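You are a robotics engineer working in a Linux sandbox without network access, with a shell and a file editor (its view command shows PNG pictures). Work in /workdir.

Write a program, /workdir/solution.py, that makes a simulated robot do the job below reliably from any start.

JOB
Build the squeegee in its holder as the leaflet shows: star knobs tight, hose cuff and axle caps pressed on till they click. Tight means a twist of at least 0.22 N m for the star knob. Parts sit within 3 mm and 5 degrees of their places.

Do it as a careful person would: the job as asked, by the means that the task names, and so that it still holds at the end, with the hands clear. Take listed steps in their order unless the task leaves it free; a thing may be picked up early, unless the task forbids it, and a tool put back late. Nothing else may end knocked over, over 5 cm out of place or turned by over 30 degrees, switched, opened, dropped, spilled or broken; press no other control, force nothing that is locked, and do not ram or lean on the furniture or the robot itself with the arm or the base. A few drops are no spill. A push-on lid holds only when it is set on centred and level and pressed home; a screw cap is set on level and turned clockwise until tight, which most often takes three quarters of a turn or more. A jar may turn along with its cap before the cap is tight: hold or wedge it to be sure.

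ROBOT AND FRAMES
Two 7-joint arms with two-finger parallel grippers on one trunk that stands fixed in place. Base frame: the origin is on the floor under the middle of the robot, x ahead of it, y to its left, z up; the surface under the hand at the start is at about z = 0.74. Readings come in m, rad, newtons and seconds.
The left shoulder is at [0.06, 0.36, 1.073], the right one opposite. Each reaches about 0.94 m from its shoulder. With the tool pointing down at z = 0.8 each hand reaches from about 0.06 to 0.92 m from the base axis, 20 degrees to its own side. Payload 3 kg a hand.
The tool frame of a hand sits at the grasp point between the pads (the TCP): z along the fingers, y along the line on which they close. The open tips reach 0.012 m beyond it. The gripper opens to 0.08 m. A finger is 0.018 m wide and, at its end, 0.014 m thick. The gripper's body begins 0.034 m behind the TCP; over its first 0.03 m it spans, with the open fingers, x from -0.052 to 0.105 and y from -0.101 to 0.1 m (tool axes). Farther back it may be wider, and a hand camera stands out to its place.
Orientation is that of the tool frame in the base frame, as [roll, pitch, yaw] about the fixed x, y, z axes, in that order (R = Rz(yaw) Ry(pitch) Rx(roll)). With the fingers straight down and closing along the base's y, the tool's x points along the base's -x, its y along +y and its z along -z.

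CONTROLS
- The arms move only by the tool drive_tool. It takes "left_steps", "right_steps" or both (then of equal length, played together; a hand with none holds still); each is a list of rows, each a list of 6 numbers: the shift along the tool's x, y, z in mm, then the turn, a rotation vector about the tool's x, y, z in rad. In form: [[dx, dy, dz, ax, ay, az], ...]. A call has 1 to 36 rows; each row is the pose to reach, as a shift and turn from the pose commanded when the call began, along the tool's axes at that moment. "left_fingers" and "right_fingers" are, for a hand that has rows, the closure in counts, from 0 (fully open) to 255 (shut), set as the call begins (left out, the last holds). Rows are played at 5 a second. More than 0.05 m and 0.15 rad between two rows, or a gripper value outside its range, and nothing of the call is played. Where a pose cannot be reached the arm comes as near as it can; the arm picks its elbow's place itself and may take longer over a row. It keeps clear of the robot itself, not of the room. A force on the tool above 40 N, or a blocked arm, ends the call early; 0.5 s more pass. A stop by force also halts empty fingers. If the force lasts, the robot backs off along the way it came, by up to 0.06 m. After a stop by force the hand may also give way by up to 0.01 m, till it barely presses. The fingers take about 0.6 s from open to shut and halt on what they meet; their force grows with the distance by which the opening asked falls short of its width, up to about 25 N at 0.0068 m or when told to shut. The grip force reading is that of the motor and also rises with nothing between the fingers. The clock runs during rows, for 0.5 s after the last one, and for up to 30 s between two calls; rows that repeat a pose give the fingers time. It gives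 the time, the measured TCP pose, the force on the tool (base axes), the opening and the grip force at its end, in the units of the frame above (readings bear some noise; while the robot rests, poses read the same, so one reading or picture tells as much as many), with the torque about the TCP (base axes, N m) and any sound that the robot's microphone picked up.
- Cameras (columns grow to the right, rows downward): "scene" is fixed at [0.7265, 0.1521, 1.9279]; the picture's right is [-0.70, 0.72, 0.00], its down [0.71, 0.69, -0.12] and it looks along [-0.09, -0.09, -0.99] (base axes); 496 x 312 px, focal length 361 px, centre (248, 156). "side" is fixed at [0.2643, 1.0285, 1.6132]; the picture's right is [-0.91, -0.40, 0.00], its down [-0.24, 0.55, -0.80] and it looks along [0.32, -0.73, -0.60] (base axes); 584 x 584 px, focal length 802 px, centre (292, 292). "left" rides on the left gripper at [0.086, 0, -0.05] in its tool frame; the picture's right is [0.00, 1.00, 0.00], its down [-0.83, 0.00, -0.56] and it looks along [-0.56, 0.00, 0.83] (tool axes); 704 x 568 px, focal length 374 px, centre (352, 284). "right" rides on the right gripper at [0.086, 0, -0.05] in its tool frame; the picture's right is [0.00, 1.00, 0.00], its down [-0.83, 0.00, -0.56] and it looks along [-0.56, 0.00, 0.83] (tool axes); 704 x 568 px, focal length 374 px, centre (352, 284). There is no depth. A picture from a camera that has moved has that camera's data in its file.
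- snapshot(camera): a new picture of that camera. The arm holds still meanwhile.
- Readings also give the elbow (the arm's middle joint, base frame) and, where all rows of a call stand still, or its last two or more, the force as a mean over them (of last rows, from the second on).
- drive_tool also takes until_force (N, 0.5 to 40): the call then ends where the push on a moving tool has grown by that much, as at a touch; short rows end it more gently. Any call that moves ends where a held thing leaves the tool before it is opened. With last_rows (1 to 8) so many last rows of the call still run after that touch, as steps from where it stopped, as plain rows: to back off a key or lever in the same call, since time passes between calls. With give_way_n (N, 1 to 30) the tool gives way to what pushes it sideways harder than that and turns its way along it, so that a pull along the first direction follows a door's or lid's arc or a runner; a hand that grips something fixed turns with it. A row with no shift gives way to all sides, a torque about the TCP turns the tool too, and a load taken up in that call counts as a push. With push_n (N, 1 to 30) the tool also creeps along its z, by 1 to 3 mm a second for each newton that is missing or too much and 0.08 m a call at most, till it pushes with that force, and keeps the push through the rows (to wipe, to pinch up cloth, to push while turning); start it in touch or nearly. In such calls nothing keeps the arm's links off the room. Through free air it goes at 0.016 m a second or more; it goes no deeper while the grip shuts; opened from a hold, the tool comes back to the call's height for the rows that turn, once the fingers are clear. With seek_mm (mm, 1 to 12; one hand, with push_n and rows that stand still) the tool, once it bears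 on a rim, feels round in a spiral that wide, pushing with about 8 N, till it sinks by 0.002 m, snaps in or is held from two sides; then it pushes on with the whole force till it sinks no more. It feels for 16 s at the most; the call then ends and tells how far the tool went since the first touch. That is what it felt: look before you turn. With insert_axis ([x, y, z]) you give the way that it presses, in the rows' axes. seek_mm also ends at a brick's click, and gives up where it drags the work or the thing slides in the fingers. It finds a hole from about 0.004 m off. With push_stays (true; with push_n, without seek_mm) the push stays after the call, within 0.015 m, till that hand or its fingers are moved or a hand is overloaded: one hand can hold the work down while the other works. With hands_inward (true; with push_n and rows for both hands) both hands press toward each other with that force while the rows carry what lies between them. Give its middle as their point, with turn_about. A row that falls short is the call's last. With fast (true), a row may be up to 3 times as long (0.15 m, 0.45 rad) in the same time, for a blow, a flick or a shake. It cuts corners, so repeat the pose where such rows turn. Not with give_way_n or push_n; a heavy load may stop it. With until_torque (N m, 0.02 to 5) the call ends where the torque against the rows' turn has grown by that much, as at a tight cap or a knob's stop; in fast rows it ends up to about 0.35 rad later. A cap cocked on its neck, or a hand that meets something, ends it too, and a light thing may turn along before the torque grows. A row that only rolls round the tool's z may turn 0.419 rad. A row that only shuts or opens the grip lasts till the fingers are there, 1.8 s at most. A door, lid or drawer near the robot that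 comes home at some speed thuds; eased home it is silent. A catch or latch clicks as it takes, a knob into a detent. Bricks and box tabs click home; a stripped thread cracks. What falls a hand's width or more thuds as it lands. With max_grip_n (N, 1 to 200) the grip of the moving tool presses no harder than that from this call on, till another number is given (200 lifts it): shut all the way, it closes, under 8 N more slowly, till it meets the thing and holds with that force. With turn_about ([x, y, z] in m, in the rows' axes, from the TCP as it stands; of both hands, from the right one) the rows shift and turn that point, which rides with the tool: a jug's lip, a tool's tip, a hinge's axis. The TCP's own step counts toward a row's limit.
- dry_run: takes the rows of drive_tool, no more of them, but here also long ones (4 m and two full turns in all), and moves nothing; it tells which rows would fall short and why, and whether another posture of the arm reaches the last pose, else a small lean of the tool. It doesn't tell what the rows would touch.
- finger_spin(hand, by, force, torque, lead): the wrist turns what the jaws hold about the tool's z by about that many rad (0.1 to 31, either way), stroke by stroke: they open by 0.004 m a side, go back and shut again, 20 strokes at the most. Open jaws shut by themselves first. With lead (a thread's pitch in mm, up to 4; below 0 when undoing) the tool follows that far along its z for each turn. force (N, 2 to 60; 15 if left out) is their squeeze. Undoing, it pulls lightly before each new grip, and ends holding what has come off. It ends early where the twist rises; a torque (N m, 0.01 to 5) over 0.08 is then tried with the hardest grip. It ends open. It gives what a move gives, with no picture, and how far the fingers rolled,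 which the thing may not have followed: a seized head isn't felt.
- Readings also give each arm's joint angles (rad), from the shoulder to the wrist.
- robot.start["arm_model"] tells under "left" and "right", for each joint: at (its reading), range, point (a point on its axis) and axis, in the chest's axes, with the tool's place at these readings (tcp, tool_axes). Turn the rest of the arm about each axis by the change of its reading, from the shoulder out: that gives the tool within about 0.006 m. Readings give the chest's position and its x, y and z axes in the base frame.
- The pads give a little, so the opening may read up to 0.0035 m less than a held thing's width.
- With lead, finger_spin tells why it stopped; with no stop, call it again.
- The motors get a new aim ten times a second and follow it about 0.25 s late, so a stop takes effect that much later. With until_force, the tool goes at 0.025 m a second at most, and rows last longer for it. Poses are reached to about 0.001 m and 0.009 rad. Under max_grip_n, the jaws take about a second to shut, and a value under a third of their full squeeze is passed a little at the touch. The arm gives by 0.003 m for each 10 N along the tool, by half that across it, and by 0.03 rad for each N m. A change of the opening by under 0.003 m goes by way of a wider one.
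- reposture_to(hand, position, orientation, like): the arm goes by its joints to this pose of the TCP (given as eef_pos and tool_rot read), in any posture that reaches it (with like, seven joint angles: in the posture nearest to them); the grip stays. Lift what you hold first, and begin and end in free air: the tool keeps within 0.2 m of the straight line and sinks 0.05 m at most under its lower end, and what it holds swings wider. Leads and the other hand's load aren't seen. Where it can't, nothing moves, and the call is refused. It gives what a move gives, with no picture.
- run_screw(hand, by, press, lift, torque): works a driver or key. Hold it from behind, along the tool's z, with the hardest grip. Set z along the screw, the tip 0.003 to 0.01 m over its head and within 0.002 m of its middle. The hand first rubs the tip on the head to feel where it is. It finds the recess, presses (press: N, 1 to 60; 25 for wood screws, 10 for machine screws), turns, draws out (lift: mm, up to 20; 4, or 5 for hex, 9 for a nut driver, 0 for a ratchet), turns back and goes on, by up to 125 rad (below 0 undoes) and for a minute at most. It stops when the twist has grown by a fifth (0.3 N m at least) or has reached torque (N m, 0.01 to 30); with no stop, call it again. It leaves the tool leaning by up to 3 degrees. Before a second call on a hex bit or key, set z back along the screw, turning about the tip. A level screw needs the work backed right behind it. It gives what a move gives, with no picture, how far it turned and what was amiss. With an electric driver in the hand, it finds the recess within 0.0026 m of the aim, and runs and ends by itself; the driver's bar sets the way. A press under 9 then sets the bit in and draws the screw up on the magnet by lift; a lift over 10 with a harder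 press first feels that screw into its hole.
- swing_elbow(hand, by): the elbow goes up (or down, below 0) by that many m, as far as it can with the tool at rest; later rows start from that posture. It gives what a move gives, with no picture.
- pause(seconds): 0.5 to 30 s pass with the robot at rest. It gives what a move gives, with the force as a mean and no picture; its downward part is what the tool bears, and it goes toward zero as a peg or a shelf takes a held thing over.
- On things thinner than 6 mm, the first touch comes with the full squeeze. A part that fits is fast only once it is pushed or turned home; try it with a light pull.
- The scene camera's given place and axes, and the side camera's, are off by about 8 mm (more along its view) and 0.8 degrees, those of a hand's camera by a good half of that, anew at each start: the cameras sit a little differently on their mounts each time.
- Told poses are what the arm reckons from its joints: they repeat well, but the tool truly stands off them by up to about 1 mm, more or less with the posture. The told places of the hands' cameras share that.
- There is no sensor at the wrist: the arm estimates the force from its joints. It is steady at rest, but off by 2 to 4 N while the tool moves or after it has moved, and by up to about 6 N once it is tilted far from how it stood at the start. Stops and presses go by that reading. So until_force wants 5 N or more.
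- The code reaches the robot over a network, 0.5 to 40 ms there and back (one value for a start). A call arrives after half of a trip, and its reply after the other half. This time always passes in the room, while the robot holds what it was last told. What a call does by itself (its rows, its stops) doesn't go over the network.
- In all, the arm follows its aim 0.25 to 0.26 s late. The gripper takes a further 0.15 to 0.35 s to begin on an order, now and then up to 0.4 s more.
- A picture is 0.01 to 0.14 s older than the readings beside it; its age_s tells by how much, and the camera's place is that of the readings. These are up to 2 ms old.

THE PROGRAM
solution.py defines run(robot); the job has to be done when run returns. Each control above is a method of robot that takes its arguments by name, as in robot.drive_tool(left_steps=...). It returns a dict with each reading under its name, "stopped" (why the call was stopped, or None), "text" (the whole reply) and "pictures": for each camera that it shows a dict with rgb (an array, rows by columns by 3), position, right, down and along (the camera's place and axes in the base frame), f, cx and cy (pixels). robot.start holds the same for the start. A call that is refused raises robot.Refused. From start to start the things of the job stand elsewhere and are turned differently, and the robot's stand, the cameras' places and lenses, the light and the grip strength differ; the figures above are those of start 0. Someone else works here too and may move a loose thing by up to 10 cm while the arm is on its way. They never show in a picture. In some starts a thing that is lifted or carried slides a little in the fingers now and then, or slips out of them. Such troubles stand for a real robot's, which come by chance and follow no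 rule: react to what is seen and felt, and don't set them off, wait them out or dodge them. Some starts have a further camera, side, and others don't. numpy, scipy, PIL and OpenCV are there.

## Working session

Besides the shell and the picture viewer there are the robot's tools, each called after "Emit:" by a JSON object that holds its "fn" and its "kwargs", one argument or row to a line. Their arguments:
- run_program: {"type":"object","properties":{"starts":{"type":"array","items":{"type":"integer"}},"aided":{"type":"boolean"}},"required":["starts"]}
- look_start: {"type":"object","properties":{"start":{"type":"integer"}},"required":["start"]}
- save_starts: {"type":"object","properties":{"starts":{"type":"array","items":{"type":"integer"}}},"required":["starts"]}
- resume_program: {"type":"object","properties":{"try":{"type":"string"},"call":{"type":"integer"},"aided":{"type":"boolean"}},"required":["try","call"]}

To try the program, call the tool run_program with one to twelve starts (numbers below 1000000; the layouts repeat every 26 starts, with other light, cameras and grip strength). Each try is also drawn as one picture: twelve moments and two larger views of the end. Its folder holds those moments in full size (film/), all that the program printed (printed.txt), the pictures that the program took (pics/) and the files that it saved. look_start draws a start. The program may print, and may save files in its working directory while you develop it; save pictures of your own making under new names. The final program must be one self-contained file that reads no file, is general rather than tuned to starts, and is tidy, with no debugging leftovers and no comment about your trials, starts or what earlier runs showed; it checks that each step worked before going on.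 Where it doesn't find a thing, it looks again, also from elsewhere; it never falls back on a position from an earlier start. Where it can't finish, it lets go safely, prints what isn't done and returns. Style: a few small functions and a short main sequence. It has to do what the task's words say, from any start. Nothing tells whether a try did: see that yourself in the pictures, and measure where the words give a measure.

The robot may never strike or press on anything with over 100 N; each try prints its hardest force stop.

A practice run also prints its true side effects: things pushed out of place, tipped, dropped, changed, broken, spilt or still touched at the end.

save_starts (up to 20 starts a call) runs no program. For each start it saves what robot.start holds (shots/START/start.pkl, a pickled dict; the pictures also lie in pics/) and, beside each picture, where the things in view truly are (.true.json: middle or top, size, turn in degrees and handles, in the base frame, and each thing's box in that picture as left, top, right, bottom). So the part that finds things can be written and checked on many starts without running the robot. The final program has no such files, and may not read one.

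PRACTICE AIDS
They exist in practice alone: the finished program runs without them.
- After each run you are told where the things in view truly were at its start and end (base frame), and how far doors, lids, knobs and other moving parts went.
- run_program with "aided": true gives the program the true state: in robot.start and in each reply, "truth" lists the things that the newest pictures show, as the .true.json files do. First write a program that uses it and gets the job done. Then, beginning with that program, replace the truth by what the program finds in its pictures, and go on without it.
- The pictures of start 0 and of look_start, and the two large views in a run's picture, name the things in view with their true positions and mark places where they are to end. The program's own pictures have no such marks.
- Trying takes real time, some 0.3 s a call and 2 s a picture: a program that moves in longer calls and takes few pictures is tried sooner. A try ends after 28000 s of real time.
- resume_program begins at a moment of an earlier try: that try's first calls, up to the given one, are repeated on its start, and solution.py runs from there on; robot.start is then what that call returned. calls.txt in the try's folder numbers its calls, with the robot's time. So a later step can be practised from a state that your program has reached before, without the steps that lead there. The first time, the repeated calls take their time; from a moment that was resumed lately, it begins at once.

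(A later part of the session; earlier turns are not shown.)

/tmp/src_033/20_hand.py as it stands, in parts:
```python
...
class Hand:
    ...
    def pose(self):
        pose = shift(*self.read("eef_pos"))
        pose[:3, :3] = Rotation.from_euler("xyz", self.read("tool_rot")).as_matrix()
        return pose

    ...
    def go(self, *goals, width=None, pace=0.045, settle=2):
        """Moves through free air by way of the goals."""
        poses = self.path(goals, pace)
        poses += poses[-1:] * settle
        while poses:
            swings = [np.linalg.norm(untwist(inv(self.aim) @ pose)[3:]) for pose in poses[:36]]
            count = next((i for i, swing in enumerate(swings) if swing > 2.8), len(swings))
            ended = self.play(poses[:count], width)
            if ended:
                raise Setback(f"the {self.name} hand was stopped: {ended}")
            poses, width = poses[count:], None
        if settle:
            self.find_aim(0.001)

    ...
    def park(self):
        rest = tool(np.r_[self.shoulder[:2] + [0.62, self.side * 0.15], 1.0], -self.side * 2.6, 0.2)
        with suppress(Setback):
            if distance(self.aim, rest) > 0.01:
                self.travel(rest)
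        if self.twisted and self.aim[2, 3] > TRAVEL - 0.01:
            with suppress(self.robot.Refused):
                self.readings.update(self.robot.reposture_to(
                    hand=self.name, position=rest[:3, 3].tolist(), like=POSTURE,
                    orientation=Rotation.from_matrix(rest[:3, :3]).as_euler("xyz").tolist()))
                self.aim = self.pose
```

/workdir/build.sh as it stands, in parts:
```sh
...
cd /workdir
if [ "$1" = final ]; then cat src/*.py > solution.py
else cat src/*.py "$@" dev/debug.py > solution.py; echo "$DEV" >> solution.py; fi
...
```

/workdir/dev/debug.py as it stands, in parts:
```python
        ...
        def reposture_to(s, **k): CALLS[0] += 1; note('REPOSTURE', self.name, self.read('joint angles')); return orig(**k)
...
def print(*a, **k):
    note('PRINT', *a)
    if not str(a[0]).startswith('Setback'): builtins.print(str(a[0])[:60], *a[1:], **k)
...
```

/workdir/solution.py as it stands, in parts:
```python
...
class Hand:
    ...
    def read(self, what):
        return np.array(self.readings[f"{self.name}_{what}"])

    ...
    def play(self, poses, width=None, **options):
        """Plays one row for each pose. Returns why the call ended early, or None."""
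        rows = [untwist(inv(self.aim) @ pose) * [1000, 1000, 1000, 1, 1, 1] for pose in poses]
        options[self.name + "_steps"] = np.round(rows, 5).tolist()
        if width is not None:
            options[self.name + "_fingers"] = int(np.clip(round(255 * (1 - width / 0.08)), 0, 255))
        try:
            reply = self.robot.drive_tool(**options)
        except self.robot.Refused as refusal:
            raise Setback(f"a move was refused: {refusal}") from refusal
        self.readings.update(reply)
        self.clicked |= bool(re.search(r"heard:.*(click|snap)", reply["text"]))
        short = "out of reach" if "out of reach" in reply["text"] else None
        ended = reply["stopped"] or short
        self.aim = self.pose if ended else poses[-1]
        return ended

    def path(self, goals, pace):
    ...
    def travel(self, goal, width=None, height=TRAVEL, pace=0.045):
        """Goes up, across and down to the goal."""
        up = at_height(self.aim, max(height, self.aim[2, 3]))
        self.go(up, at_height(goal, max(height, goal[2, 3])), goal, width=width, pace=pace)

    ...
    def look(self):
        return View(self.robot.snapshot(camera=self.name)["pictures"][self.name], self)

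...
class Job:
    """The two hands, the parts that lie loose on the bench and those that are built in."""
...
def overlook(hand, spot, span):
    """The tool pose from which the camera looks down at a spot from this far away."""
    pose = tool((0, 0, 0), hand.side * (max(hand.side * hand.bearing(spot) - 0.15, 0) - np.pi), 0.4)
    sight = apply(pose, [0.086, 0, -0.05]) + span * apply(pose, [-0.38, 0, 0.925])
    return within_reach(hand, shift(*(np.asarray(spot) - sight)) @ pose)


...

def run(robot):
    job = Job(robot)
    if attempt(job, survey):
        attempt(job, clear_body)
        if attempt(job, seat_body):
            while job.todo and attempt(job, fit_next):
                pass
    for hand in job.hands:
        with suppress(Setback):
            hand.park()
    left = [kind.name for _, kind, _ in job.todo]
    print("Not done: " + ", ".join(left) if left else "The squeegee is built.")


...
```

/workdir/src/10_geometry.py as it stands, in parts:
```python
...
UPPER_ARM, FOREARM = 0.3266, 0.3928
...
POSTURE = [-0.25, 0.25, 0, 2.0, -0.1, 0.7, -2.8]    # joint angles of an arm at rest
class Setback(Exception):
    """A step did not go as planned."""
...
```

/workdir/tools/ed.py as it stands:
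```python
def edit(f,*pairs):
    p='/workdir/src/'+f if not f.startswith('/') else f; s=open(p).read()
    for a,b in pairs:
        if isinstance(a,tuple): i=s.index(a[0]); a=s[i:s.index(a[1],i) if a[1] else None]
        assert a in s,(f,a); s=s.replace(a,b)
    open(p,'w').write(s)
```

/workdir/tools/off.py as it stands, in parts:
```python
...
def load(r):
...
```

```bash
cd /workdir; python3 - <<'P'
s=open('/tmp/solution_033.py').read()
s+='''

def run(robot):
    job = Job(robot); hand = job.hands[0]
    j = hand.read("joint angles"); print(j)
    j[3] = 2*0.467 - j[3]
    p = hand.pose
    rep = robot.reposture_to(hand="left", position=p[:3,3].tolist(), orientation=Rotation.from_matrix(p[:3,:3]).as_euler("xyz").tolist(), like=j.tolist())
    hand.readings.update(rep); hand.aim = hand.pose
    print(rep["t"], rep["stopped"], rep["left_joint angles"], rep["left_eef_pos"], rep["left_elbow"])
    hand.travel(overlook(hand, (0.8046,0,0.79), 0.26), width=0.08)
    print(hand.read("joint angles"), hand.read("eef_pos"))
'''
open('solution.py','w').write(s)
P
python3 - <<'P'
import json,numpy as np
from PIL import Image
import cv2
for n in (1147,1143,1141):
    d=json.load(open(f'/workdir/runs/033_start172/pics/{n}_left.json'))
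    im=np.array(Image.open(f'/workdir/runs/033_start172/pics/{n}_left.png').convert('RGB')).astype(float)
    m=((im[...,0]>1.8*im[...,1])&(im[...,0]>120)).astype(np.uint8)
    k,l,st,c=cv2.connectedComponentsWithStats(m)
    for i in range(1,k):
        if st[i,4]>150:
            r=np.array(d['along'])+np.array(d['right'])*(c[i,0]-d['cx'])/d['f']+np.array(d['down'])*(c[i,1]-d['cy'])/d['f']
            p=np.array(d['position']); print(n,st[i],p+r*(0.748-p[2])/r[2])
P
grep -n "TRAVEL =\|POSTURE\|UPPER_ARM.*=\|AWKWARD =\|^CAP\b\|CAP =" src/10_geometry.py src/30_vision.py; cat src/10_geometry.py | sed -n 1,220p
```

```text
1147 [600   8  33  17 366] [1.09292262 0.02913343 0.748     ]
1147 [338 169  31  33 798] [0.98729737 0.2012474  0.748     ]
1143 [ 333  162   41   43 1351] [0.98730685 0.200732   0.748     ]
1141 [602  11  33  18 379] [1.09291285 0.02924149 0.748     ]
1141 [340 172  31  33 798] [0.98732111 0.20129224 0.748     ]
src/10_geometry.py:31:UPPER_ARM, FOREARM = 0.3266, 0.3928
src/10_geometry.py:33:AWKWARD = 2.5               # the cost from which a way to grip a part is avoided
src/10_geometry.py:34:TRAVEL = 0.93               # height of the TCP between places
src/10_geometry.py:35:POSTURE = [-0.25, 0.25, 0, 2.0, -0.1, 0.7, -2.8]    # joint angles of an arm at rest
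src/10_geometry.py:230:CAP = Kind("axle cap", turned((10.3, 0), (11, 0.7), (11, 12.4), (7, 14.5), (1, 15.2)), (1, -1, 0), (0.75, -0.02),
"""Builds the squeegee in its holder, step by step as the leaflet shows.

Each hand first calibrates its camera on the slots of the squeegee body. Each part is then
found by its colour, measured by fitting its outline, measured again in the fingers, set on
with a guarded move and checked. The tool leans away from the shoulder to gain reach.
Lengths are in metres and angles in radians; a pose is a 4 x 4 matrix in the base frame.
"""
import re
from contextlib import suppress
from copy import copy
from dataclasses import dataclass, field, replace
from functools import cache, partial
from itertools import product

import cv2
import numpy as np
from scipy.optimize import least_squares
from scipy.spatial.transform import Rotation

TABLE, TABLE_EDGE = 0.74, 0.555
PLATE, PLATE_THICKNESS = 0.052, 0.016   # the top of the body over the bench
COVER_TOP = TABLE + PLATE + 0.018
ARC = 0.6                   # radius of the body, the strips and the cover
SLOTS, SLOT_HALF_WIDTH, SLOT_END = (-0.0213, 0.0227), 0.0032, 0.1727
STUDS, AXLES = (0.135, 0.06, -0.06, -0.135), (0.205, -0.205)
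STUD_TOP, AXLE_TOP, NECK_TOP = 0.0345, 0.0315, 0.047     # over the top of the body
LOBE = 2 * np.pi / 5        # from one lobe of a knob to the next
LEAD = 0.00125 / 2 / np.pi  # how far a knob sinks for each radian
THREAD = 12 * np.pi         # how far a knob turns at least before it meets its washer
GRIP = 33                   # N; the pads then slip on a knob at about 0.4 N m, which spares the thread
UPPER_ARM, FOREARM = 0.3266, 0.3928
OVER_PINS = TABLE + PLATE + PLATE_THICKNESS + 0.013
AWKWARD = 2.5               # the cost from which a way to grip a part is avoided
TRAVEL = 0.93               # height of the TCP between places
POSTURE = [-0.25, 0.25, 0, 2.0, -0.1, 0.7, -2.8]    # joint angles of an arm at rest


class Setback(Exception):
    """A step did not go as planned."""


MISFITS = (ValueError, cv2.error)   # what a fit to too little of a part may raise


# ---------------------------------------------------------------- poses

def shift(x=0.0, y=0.0, z=0.0):
    pose = np.eye(4)
    pose[:3, 3] = x, y, z
    return pose


def turn(x=0.0, y=0.0, z=0.0):
    pose = np.eye(4)
    pose[:3, :3] = Rotation.from_rotvec([x, y, z]).as_matrix()
    return pose


def twist(step):
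    return shift(*step[:3]) @ turn(*step[3:])


def untwist(pose):
    return np.r_[pose[:3, 3], Rotation.from_matrix(pose[:3, :3]).as_rotvec()]


def apply(pose, points):
    return np.asarray(points) @ pose[:3, :3].T + pose[:3, 3]


inv = np.linalg.inv
DOWN = np.diag([-1.0, 1.0, -1.0, 1.0])


def tool(position, yaw, lean=0.0, roll=0.0):
    """A tool pose. At yaw 0 the camera is on the robot's side; a lean lifts the camera."""
    return shift(*position) @ turn(z=yaw) @ turn(y=lean) @ turn(x=roll) @ DOWN


def raised(pose, by):
    return shift(z=by) @ pose


def at_height(pose, z):
    return raised(pose, z - pose[2, 3])


def heading(pose):
    return np.arctan2(pose[1, 0], pose[0, 0])


def wrapped(angle):
    return (angle + np.pi) % (2 * np.pi) - np.pi


def distance(a, b):
    return np.linalg.norm(a[:3, 3] - b[:3, 3])


def sag(y):
    """How far the arc runs ahead of its middle at y."""
    return ARC - np.sqrt(ARC ** 2 - np.square(y))


def on_arc(y, z=0.0, x=0.0):
    return shift(sag(y) + x, y, z)


def slid(pose, by):
    """The pose of an arc that has slid along itself."""
    return pose @ shift(ARC) @ turn(z=by / ARC) @ shift(-ARC)


# ---------------------------------------------------------------- parts

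def ring(radius, z, count=32, lobes=0.0):
    angle = np.linspace(0, 2 * np.pi, count, endpoint=False)
    radius = radius + lobes * np.cos(5 * angle)
    return np.c_[radius * np.cos(angle), radius * np.sin(angle), np.full(count, z)]


def turned(*profile):
    """A convex turned piece, from (radius, height) pairs in millimetres."""
    return [np.vstack([ring(r / 1000, z / 1000) for r, z in profile])]


def pillar(y, radius, foot, top):
    """A round piece that stands on the arc at y."""
    return apply(on_arc(y), np.vstack([ring(radius, foot), ring(radius, top)]))


def swept(half_length, *sections):
    """Convex pieces of an arc, from cross-sections of (half width, height) in millimetres."""
    pieces, stations = [], np.linspace(-half_length, half_length, 19)
    for section in sections:
        cuts = [[(sag(y) + side * w / 1000, y, z / 1000) for w, z in section for side in (-1, 1)]
                for y in stations]
        pieces += [np.array(a + b) for a, b in zip(cuts, cuts[1:])]
    return pieces


def star():
    """Convex pieces of the star knob: its hub and the wedges of its five-lobed head."""
    rings = [ring(r / 1000, z / 1000, 40, 0.00175) for r, z in ((14.9, 13.8), (15.7, 14.7), (15.7, 24), (13.7, 26))]
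    wedges = [np.array([r[j] for r in rings for j in (i - 1, i)] + [(0, 0, 0.0138), (0, 0, 0.026)])
              for i in range(40)]
    return wedges + turned((8.2, 0), (9.2, 1), (9.2, 14))


@dataclass(eq=False)
class Kind:
    name: str
    pieces: list
    contrast: tuple         # weights of R, G and B in which the part outshines its background
    hue: tuple              # log(R/G) and log(B/G) under the bench's white balance, where it is pale
    grip_width: float
    grip_height: float = 0.002                  # of the fingertips over the part's foot
    brightness: tuple = (25, 400)
    hue_spread: float = 0.3
    fill: float = 0.6                           # least share of its outline that has this colour
    rims: list = field(default_factory=list)    # dark holes in the top, as (x, y, z, radius)
    wall: float = 0.0                           # how far off its axis a ring is taken by its wall
    squeeze: float = GRIP
    tilts: tuple = ()                           # at which it rests when it has fallen over
    mouth: float = None                         # a radius at which its foot is hollow and its top is not

    def __post_init__(self):
        corners = np.vstack(self.pieces)
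        radii = np.linalg.norm(corners[:, :2], axis=1)
        self.height, self.radius = corners[:, 2].max(), radii.max()
        self.grip_top = corners[radii > min(self.grip_width / 2, self.radius) - 0.0002, 2].max()
        self.widest = np.percentile(corners[radii > self.radius - 0.0002, 2], [0, 100])

    def resting(self, tilt):
        """Its pose with the top tilted toward -x, from the point of the bench under its middle."""
        pose = turn(y=-tilt) @ shift(z=-self.height / 2)
        return raised(pose, -apply(pose, np.vstack(self.pieces))[:, 2].min())


@dataclass(eq=False)
class Part:
    kind: Kind
    pose: np.ndarray
    score: float = 0.0

    @property
    def middle(self):
        return self.pose @ shift(z=self.kind.height / 2)

    @property
    def tilt(self):
        return np.arccos(np.clip(self.pose[2, 2], -1, 1))

    @property
    def fallen(self):
        return self.tilt > 0.5

    @property
    def floor(self):
        """The height of what a loose part rests on: the bench or, after a fall, the cover."""
        return COVER_TOP if self.middle[2, 3] > COVER_TOP else TABLE

    @property
    def corners(self):
        return apply(self.pose, np.vstack(self.kind.pieces))


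WARM, WHITE = (1, 0, -1), (1, 0, 0)
TUMBLES = (np.pi / 2, np.pi)
STRIP = swept(0.17, [(1.4, 0), (2.2, 1), (2.2, 40)], [(4.8, 40), (4.8, 48.2), (4, 49)])
STRIP_MIDDLE, STRIP_HEAD = shift(0.01, 0, 0.0245), shift(0.01, 0, 0.0445)
PLAIN = Kind("plain rubber strip", STRIP, (1, -1, 0), (0.85, -0.05), 0.0096)
NOTCHED = Kind("notched rubber strip", STRIP, (0, 1, -1), (0.41, -0.87), 0.0096)
COVER = Kind("clamp cover", swept(0.168, [(27.5, 0), (27.5, 9)]), (0, 0, -1), (-0.04, 0.09), 0.055,
             brightness=(40, 125), hue_spread=0.12)
WASHER = Kind("thick washer", turned((11.5, 0), (12.15, 0.6), (12.15, 7.4), (11.5, 8)), (2, 0, -1.3), (-0.02, 0.03),
              0.024, brightness=(140, 400), hue_spread=0.11)
KNOB = Kind("star knob", star(), WARM, (0.04, -0.55), 0.034, 0.0085, brightness=(70, 400),
            tilts=(1.0, *TUMBLES), mouth=0.001)
GRID = Kind("debris grid", turned((11, 0), (11, 17.4), (10.4, 18)), WARM, (0.6, -0.41), 0.022, 0.0105, hue_spread=0.34,
```

Emit:
{"fn": "resume_program", "kwargs": {
  "try": "033_start163",
  "call": 132
}}

```text
start 163: the program crashed; ended at 317 s after 0 calls; force stops 0; side effects: none; picture: runs/035_start163/film.png
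truly, at the start (base frame, m): notched rubber strip middle [0.657, 0.0, 0.764], turned -90.0 degrees; plain rubber strip middle [0.603, 0.0, 0.764], turned -91.0 degrees; clamp cover middle [0.72, 0.0, 0.744], turned -90.0 degrees; thick washer middle [0.662, 0.407, 0.744], turned -56.0 degrees; thick washer middle [0.743, 0.229, 0.744], turned -98.0 degrees; thick washer middle [0.723, -0.207, 0.744], turned -110.0 degrees; thick washer middle [0.684, -0.416, 0.744], turned 73.0 degrees; flanged bush middle [0.695, 0.501, 0.75], turned 145.0 degrees; bumper wheel middle [0.737, 0.29, 0.748], turned 170.0 degrees; flanged bush middle [0.59, -0.24, 0.75], turned -2.0 degrees; bumper wheel middle [0.645, -0.55, 0.748], turned 162.0 degrees; neck seal middle [0.844, 0.27, 0.744], turned 53.0 degrees; debris grid middle [0.824, -0.223, 0.749], turned 90.0 degrees; star knob middle [0.781, 0.403, 0.753], turned 110.0 degrees; star knob middle [0.599, 0.462, 0.753], turned -95.0 degrees; star knob middle [0.898, -0.257, 0.753], turned -88.0 degrees
truly, at the end (base frame, m): notched rubber strip middle [0.657, 0.0, 0.764], turned -90.0 degrees; plain rubber strip middle [0.603, 0.0, 0.764], turned -91.0 degrees; clamp cover middle [0.72, 0.0, 0.744], turned -90.0 degrees; thick washer middle [0.662, 0.407, 0.744], turned -56.0 degrees; thick washer middle [0.656, 0.329, 0.744], turned -16.0 degrees; thick washer middle [0.723, -0.207, 0.744], turned -110.0 degrees; thick washer middle [0.684, -0.416, 0.744], turned 73.0 degrees; flanged bush middle [0.695, 0.501, 0.75], turned 145.0 degrees; bumper wheel middle [0.746, 0.33, 0.748], turned 176.0 degrees; flanged bush middle [0.59, -0.24, 0.75], turned -2.0 degrees; bumper wheel middle [0.645, -0.55, 0.748], turned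 162.0 degrees; neck seal middle [0.844, 0.27, 0.744], turned 53.0 degrees; debris grid middle [0.656, -0.329, 0.749], turned 66.0 degrees; star knob middle [0.781, 0.403, 0.753], turned 110.0 degrees; star knob middle [0.599, 0.462, 0.753], turned -95.0 degrees; star knob middle [0.715, -0.479, 0.753], turned -109.0 degrees
Traceback (most recent call last):
  File "solution.py", line 2023, in run
    job = Job(robot); hand = job.hands[0]
  File "solution.py", line 851, in __init__
    self.hands = [Hand(robot, name, readings) for name in ("left", "right")]
                  ~~~~^^^^^^^^^^^^^^^^^^^^^^^
  File "solution.py", line 264, in __init__
    self.gain = bench_gain(robot.start["pictures"][name])
                           ~~~~~~~~~~~~~~~~~~~~~~~^^^^^^
KeyError: 'left'
```

View /workdir/runs/033_start172/pics/1147_left.png

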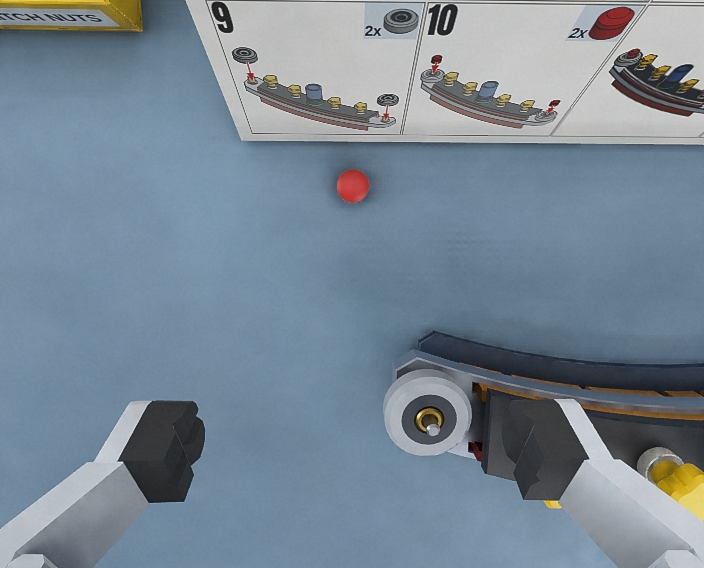

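```bash
cd /workdir; python3 - <<'P'
s=open('solution.py').read()
s=s.replace('    job = Job(robot); hand = job.hands[0]\n','    globals()["bench_gain"] = lambda p: 1\n    robot.start["pictures"] = {"left":0,"right":0}\n    job = Job(robot); hand = job.hands[0]; print(hand.shoulder)\n')
open('solution.py','w').write(s)
P
python3 - <<'P'
import json,numpy as np,glob,os
from PIL import Image
import cv2
fs=sorted(glob.glob('/workdir/runs/033_start172/pics/*_left.png'),key=lambda f:int(os.path.basename(f).split('_')[0]))
for f in fs[:45]:
    d=json.load(open(f[:-4]+'.json'))
    im=np.array(Image.open(f).convert('RGB')).astype(float)
    m=((im[...,0]>1.8*im[...,1])&(im[...,0]>120)).astype(np.uint8)
    k,l,st,c=cv2.connectedComponentsWithStats(m)
    out=[]
    for i in range(1,k):
        if 100<st[i,4]<9000:
            r=np.array(d['along'])+np.array(d['right'])*(c[i,0]-d['cx'])/d['f']+np.array(d['down'])*(c[i,1]-d['cy'])/d['f']
            p=np.array(d['position']); q=p+r*(0.748-p[2])/r[2]
            if 0.84<q[0]<1.02 and 0.05<q[1]<0.35: out.append((int(st[i,4]),np.round(q[:2],3).tolist()))
    print(os.path.basename(f),np.round(d['position'],3),out)
P
awk '$2>195 && $2<350' runs/033_start172/calls.txt | tr '\n' ';' | sed 's/drive_tool/d/g; s/snapshot/SNAP/g'
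```

```text
000_left.png [0.521 0.235 1.078] [(151, [0.898, 0.192])]
027_left.png [0.797 0.08  1.092] [(591, [0.905, 0.199])]
031_left.png [0.69  0.001 0.935] []
034_left.png [0.788 0.157 0.944] []
036_left.png [0.843 0.072 0.961] [(1465, [0.904, 0.2])]
039_left.png [0.82 0.08 1.1 ] [(537, [0.904, 0.198])]
042_left.png [0.8 0.4 1.1] [(612, [0.904, 0.195])]
044_left.png [0.671 0.28  1.07 ] []
058_left.png [0.678 0.224 0.862] [(1175, [0.904, 0.197])]
111_left.png [0.958 0.186 0.881] [(3986, [0.987, 0.2])]
116_left.png [0.919 0.192 0.881] [(1495, [0.983, 0.202])]
120_left.png [0.88  0.198 0.881] []
125_left.png [0.898 0.195 1.02 ] [(1018, [0.988, 0.201])]
150_left.png [0.972 0.202 0.96 ] [(1352, [0.987, 0.201])]
154_left.png [0.972 0.202 1.02 ] [(799, [0.987, 0.201])]
180_left.png [0.972 0.202 0.96 ] [(1344, [0.987, 0.201])]
184_left.png [0.972 0.202 1.02 ] [(795, [0.987, 0.201])]
208_left.png [0.972 0.202 0.96 ] [(1355, [0.987, 0.201])]
212_left.png [0.971 0.203 1.02 ] [(795, [0.987, 0.201])]
238_left.png [0.972 0.203 0.96 ] [(1352, [0.987, 0.201])]
242_left.png [0.972 0.203 1.02 ] [(791, [0.987, 0.201])]
267_left.png [0.972 0.203 0.96 ] [(1357, [0.987, 0.201])]
271_left.png [0.972 0.203 1.02 ] [(790, [0.987, 0.201])]
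296_left.png [0.972 0.202 0.96 ] [(1350, [0.987, 0.201])]
300_left.png [0.971 0.203 1.02 ] [(798, [0.987, 0.201])]
326_left.png [0.972 0.201 0.96 ] [(1341, [0.987, 0.201])]
330_left.png [0.971 0.202 1.02 ] [(796, [0.987, 0.201])]
415_left.png [0.726 0.449 0.858] []
421_left.png [0.897 0.064 0.924] []
430_left.png [0.897 0.063 0.933] []
434_left.png [0.739 0.123 0.868] []
441_left.png [ 0.871 -0.027  0.932] []
451_left.png [ 0.872 -0.026  0.941] []
492_left.png [0.813 0.246 0.865] []
499_left.png [0.874 0.117 0.931] []
567_left.png [0.891 0.125 0.897] []
571_left.png [0.89  0.125 0.897] []
574_left.png [0.89  0.125 0.897] []
577_left.png [0.89  0.124 0.898] []
580_left.png [0.89  0.124 0.897] []
583_left.png [0.89  0.124 0.898] []
586_left.png [0.89  0.124 0.897] []
589_left.png [0.89  0.125 0.897] []
592_left.png [0.891 0.124 0.897] []
595_left.png [0.89  0.124 0.897] []
84 198.7 s d;85 202.5 s d;86 203.6 s d;87 203.6 s SNAP;88 207.3 s d;89 208.4 s d;90 209.4 s d;91 209.4 s SNAP;92 213.0 s d;93 214.1 s d;94 215.0 s d;95 215.1 s SNAP;96 217.4 s d;97 218.8 s d;98 220.7 s d;99 220.8 s SNAP;100 226.1 s d;101 229.4 s d;102 229.4 s SNAP;103 237.0 s d;104 237.0 s SNAP;105 238.2 s d;106 240.5 s d;107 241.7 s d;108 244.2 s d;109 244.2 s SNAP;110 245.7 s d;111 245.7 s SNAP;112 247.1 s d;113 248.1 s d;114 253.8 s d;115 255.2 s d;116 256.6 s d;117 261.1 s d;118 261.1 s SNAP;119 267.1 s d;120 270.5 s d;121 270.5 s SNAP;122 272.9 s d;123 274.3 s d;124 275.8 s d;125 275.9 s SNAP;126 280.9 s d;127 284.3 s d;128 284.3 s SNAP;129 292.3 s d;130 292.3 s SNAP;131 293.5 s d;132 294.4 s d;133 296.8 s d;134 298.4 s d;135 300.9 s d;136 301.0 s SNAP;137 302.4 s d;138 302.4 s SNAP;139 303.8 s d;140 304.7 s d;141 310.3 s d;142 311.7 s d;143 313.1 s d;144 317.6 s d;145 317.6 s SNAP;146 323.7 s d;147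 327.1 s d;148 327.1 s SNAP;149 329.5 s d;150 330.8 s d;151 332.4 s d;152 332.4 s SNAP;153 337.3 s d;154 340.7 s d;155 340.7 s SNAP;156 348.6 s d;157 348.6 s SNAP;158 349.8 s d;
```

Emit:
{"fn": "resume_program", "kwargs": {
  "try": "033_start163",
  "call": 132
}}

```text
start 163: the program ran to its end; ended at 328 s after 3 calls; force stops 0; side effects: none; picture: runs/036_start163/film.png
truly, at the start (base frame, m): notched rubber strip middle [0.657, 0.0, 0.764], turned -90.0 degrees; plain rubber strip middle [0.603, 0.0, 0.764], turned -91.0 degrees; clamp cover middle [0.72, 0.0, 0.744], turned -90.0 degrees; thick washer middle [0.662, 0.407, 0.744], turned -56.0 degrees; thick washer middle [0.743, 0.229, 0.744], turned -98.0 degrees; thick washer middle [0.723, -0.207, 0.744], turned -110.0 degrees; thick washer middle [0.684, -0.416, 0.744], turned 73.0 degrees; flanged bush middle [0.695, 0.501, 0.75], turned 145.0 degrees; bumper wheel middle [0.737, 0.29, 0.748], turned 170.0 degrees; flanged bush middle [0.59, -0.24, 0.75], turned -2.0 degrees; bumper wheel middle [0.645, -0.55, 0.748], turned 162.0 degrees; neck seal middle [0.844, 0.27, 0.744], turned 53.0 degrees; debris grid middle [0.824, -0.223, 0.749], turned 90.0 degrees; star knob middle [0.781, 0.403, 0.753], turned 110.0 degrees; star knob middle [0.599, 0.462, 0.753], turned -95.0 degrees; star knob middle [0.898, -0.257, 0.753], turned -88.0 degrees
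truly, at the end (base frame, m): notched rubber strip middle [0.657, 0.0, 0.764], turned -90.0 degrees; plain rubber strip middle [0.603, 0.0, 0.764], turned -91.0 degrees; clamp cover middle [0.72, 0.0, 0.744], turned -90.0 degrees; thick washer middle [0.662, 0.407, 0.744], turned -56.0 degrees; thick washer middle [0.656, 0.329, 0.744], turned -16.0 degrees; thick washer middle [0.723, -0.207, 0.744], turned -110.0 degrees; thick washer middle [0.684, -0.416, 0.744], turned 73.0 degrees; flanged bush middle [0.695, 0.501, 0.75], turned 145.0 degrees; bumper wheel middle [0.746, 0.33, 0.748], turned 176.0 degrees; flanged bush middle [0.59, -0.24, 0.75], turned -2.0 degrees; bumper wheel middle [0.645, -0.55, 0.748], turned 162.0 degrees; neck seal middle [0.844, 0.27, 0.744], turned 53.0 degrees; debris grid middle [0.656, -0.329, 0.749], turned 66.0 degrees; star knob middle [0.781, 0.403, 0.753], turned 110.0 degrees; star knob middle [0.599, 0.462, 0.753], turned -95.0 degrees; star knob middle [0.715, -0.479, 0.753], turned -109.0 degrees
[0.0602 0.36   1.073 ]
[ 0.384  1.449 -0.024  0.106  0.33   1.449  1.518]
319.2 None [0.473, 1.066, -0.178, 0.806, 0.499, 1.171, 1.379] [0.8004, -0.0006, 0.9336] [0.348, 0.2291, 1.154]
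[ 0.342  0.648  0.208  1.511 -0.497  0.689 -2.316] [7.419e-01 2.000e-04 9.697e-01]
```

```bash
cd /workdir; python3 - <<'P'
import sys; sys.path.insert(0,'tools')
from ed import edit
edit('10_geometry.py',("UPPER_ARM, FOREARM = 0.3266, 0.3928\n","UPPER_ARM, FOREARM = 0.3266, 0.3928\nSTRAIGHT = 0.467            # the elbow's angle at which the arm is longest\n"))
edit('20_hand.py',
('''        poses += poses[-1:] * settle
        while poses:
''','''        poses += poses[-1:] * settle
        bends = 2
        while poses:
'''),
('''            if ended:
                raise Setback(f"the {self.name} hand was stopped: {ended}")
            poses, width = poses[count:], None
''','''            if ended == "out of reach" and bends and self.bend_elbow():
                bends, count = bends - 1, np.argmin([abs(pose - self.aim).max() for pose in poses[:count]])
            elif ended:
                raise Setback(f"the {self.name} hand was stopped: {ended}")
            poses, width = poses[count:], None
'''),
('''    @property
    def twisted(self):
        """Whether the shoulder has drifted toward a posture in which it runs out of travel."""
        return abs(self.read("joint angles")[[0, 2]]).max() > 1.25
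''','''    def reposture(self, pose, like):
        """Goes by the joints to a pose, in the posture nearest to the given one. Returns whether it did."""
        with suppress(self.robot.Refused):
            self.readings.update(self.robot.reposture_to(
                hand=self.name, position=pose[:3, 3].tolist(), like=list(like),
                orientation=Rotation.from_matrix(pose[:3, :3]).as_euler("xyz").tolist()))
            self.aim = self.pose
            return True
        return False

    def bend_elbow(self):
        """An elbow that has gone past straight keeps the arm from drawing in. Returns whether it was bent back."""
        joints = self.read("joint angles").tolist()
        past = STRAIGHT - joints[3]
        return past > 0 and self.reposture(self.aim, joints[:3] + [STRAIGHT + past + 0.1] + joints[4:])

    @property
    def twisted(self):
        """Whether the shoulder or the elbow has drifted toward a posture in which it runs out of travel."""
        joints = self.read("joint angles")
        return abs(joints[[0, 2]]).max() > 1.25 or joints[3] < STRAIGHT - 0.1
'''),
('''            with suppress(self.robot.Refused):
                self.readings.update(self.robot.reposture_to(
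                    hand=self.name, position=rest[:3, 3].tolist(), like=POSTURE,
                    orientation=Rotation.from_matrix(rest[:3, :3]).as_euler("xyz").tolist()))
                self.aim = self.pose
''','''            self.reposture(rest, POSTURE)
'''))
P
./build.sh final; cat >> solution.py <<'P'


def run(robot):
    globals()["bench_gain"] = lambda p: 1
    robot.start["pictures"] = {"left":0,"right":0}
    job = Job(robot); hand = job.hands[0]
    print(hand.read("joint angles"), hand.read("eef_pos"))
    hand.travel(overlook(hand, (0.8046,0,0.79), 0.26), width=0.08)
    print(hand.read("joint angles"), hand.read("eef_pos"))
P
cat src/48_check.py
```

```text
# ---------------------------------------------------------------- checking

def in_fingers(hand, view, kind, held, spread, most=0.045):
    """Measures how a part sits in the fingers; one that has slid or turned too far is not used as it is."""
    expected = hand.pose @ held
    pose, support = fit(view, HUB if kind is WHEEL else kind, expected, spread, hand.pose, (8, 4, 2) if kind in ROUND else (24, 16, 8, 4, 2))
    view.hide(kind.pieces, pose)
    sunk = abs(pose[2, 3] - expected[2, 3]) if kind in ROUND else 0
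    if kind in ROUND:       # its height is known better than the picture tells
        seen, due = (apply(p, [0, 0, kind.height / 2]) for p in (pose, expected))
        pose = shift(*(view.ground(view.project(seen), due[2]) - seen)) @ pose
    slip = untwist(inv(hand.pose) @ pose @ inv(held))
    if support < 0.35 or sunk > 0.0055 or np.linalg.norm(slip[:3]) > 0.0035 or np.linalg.norm(slip[3:]) > most:
        raise Setback(f"the {kind.name} has slid in the fingers")
    return inv(hand.pose) @ pose


def on_body(view, hand, kind, seat, spread):
    """Measures a part at its seat, leaving out the post that stands up through it."""
    for y, radius, top in POSTS:
        rim = seat[2, 3] + kind.height
        if kind in ROUND and kind not in (KNOB, CAP) and abs(y - seat[1, 3]) < 0.01 and rim < top:
            view.hide([np.vstack([ring(radius, rim), ring(radius, top + 0.008 * (y == 0))])], hand.body @ on_arc(y), 2)
    return measure(view, SHOWING.get(kind, kind), hand.body @ seat, spread, alone=False)


def is_seated(hand, kind, seat):
    spread = (0.001, 0.001, 0.005, 0.02, 0.02, 0.2) if kind in ROUND else (0.001, 0.002, 0.02, 0.1, 0.02, 0.004)
    part = on_body(hand.look(), hand, kind, seat, spread)
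    off = untwist(inv(hand.body @ seat) @ part.pose)
    slack = 0.006 if kind is GRID else 0.0035
    return part.score > 0.25 and off[2] < slack and abs(off[3]) < (0.08 if kind in ROUND else 0.03)


def has_fallen_home(hand, kind, seat):
    hand.travel(overlook(hand, apply(hand.body @ seat, (0, hand.side * 0.05, kind.height)), 0.22), width=0.08)
    return is_seated(hand, kind, seat)


def leave_seated(hand, kind, seat, play):
    """Lets go and looks; a part that is not home is taken up again."""
    pose, source = hand.aim, hand.source
    hand.let_go(play)
    if not is_seated(hand, kind, seat):
        hand.feel(pose)
        hand.take(kind)
        hand.source = source
        raise Setback(f"the {kind.name} did not go home")
```

Emit:
{"fn": "resume_program", "kwargs": {
  "try": "033_start163",
  "call": 132
}}

```text
start 163: the program ran to its end; ended at 329 s after 4 calls; force stops 0; side effects: none; picture: runs/037_start163/film.png
truly, at the start (base frame, m): notched rubber strip middle [0.657, 0.0, 0.764], turned -90.0 degrees; plain rubber strip middle [0.603, 0.0, 0.764], turned -91.0 degrees; clamp cover middle [0.72, 0.0, 0.744], turned -90.0 degrees; thick washer middle [0.662, 0.407, 0.744], turned -56.0 degrees; thick washer middle [0.743, 0.229, 0.744], turned -98.0 degrees; thick washer middle [0.723, -0.207, 0.744], turned -110.0 degrees; thick washer middle [0.684, -0.416, 0.744], turned 73.0 degrees; flanged bush middle [0.695, 0.501, 0.75], turned 145.0 degrees; bumper wheel middle [0.737, 0.29, 0.748], turned 170.0 degrees; flanged bush middle [0.59, -0.24, 0.75], turned -2.0 degrees; bumper wheel middle [0.645, -0.55, 0.748], turned 162.0 degrees; neck seal middle [0.844, 0.27, 0.744], turned 53.0 degrees; debris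 grid middle [0.824, -0.223, 0.749], turned 90.0 degrees; star knob middle [0.781, 0.403, 0.753], turned 110.0 degrees; star knob middle [0.599, 0.462, 0.753], turned -95.0 degrees; star knob middle [0.898, -0.257, 0.753], turned -88.0 degrees
truly, at the end (base frame, m): notched rubber strip middle [0.657, 0.0, 0.764], turned -90.0 degrees; plain rubber strip middle [0.603, 0.0, 0.764], turned -91.0 degrees; clamp cover middle [0.72, 0.0, 0.744], turned -90.0 degrees; thick washer middle [0.662, 0.407, 0.744], turned -56.0 degrees; thick washer middle [0.656, 0.329, 0.744], turned -16.0 degrees; thick washer middle [0.723, -0.207, 0.744], turned -110.0 degrees; thick washer middle [0.684, -0.416, 0.744], turned 73.0 degrees; flanged bush middle [0.695, 0.501, 0.75], turned 145.0 degrees; bumper wheel middle [0.746, 0.33, 0.748], turned 176.0 degrees; flanged bush middle [0.59, -0.24, 0.75], turned -2.0 degrees; bumper wheel middle [0.645, -0.55, 0.748], turned 162.0 degrees; neck seal middle [0.844, 0.27, 0.744], turned 53.0 degrees; debris grid middle [0.656, -0.329, 0.749], turned 66.0 degrees; star knob middle [0.781, 0.403, 0.753], turned 110.0 degrees; star knob middle [0.599, 0.462, 0.753], turned -95.0 degrees; star knob middle [0.715, -0.479, 0.753], turned -109.0 degrees
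[ 0.384  1.449 -0.024  0.106  0.33   1.449  1.518] [ 8.007e-01 -4.000e-04  9.338e-01]
[ 0.576  0.634 -0.084  1.527 -0.241  0.646 -2.456] [7.418e-01 2.000e-04 9.708e-01]
```

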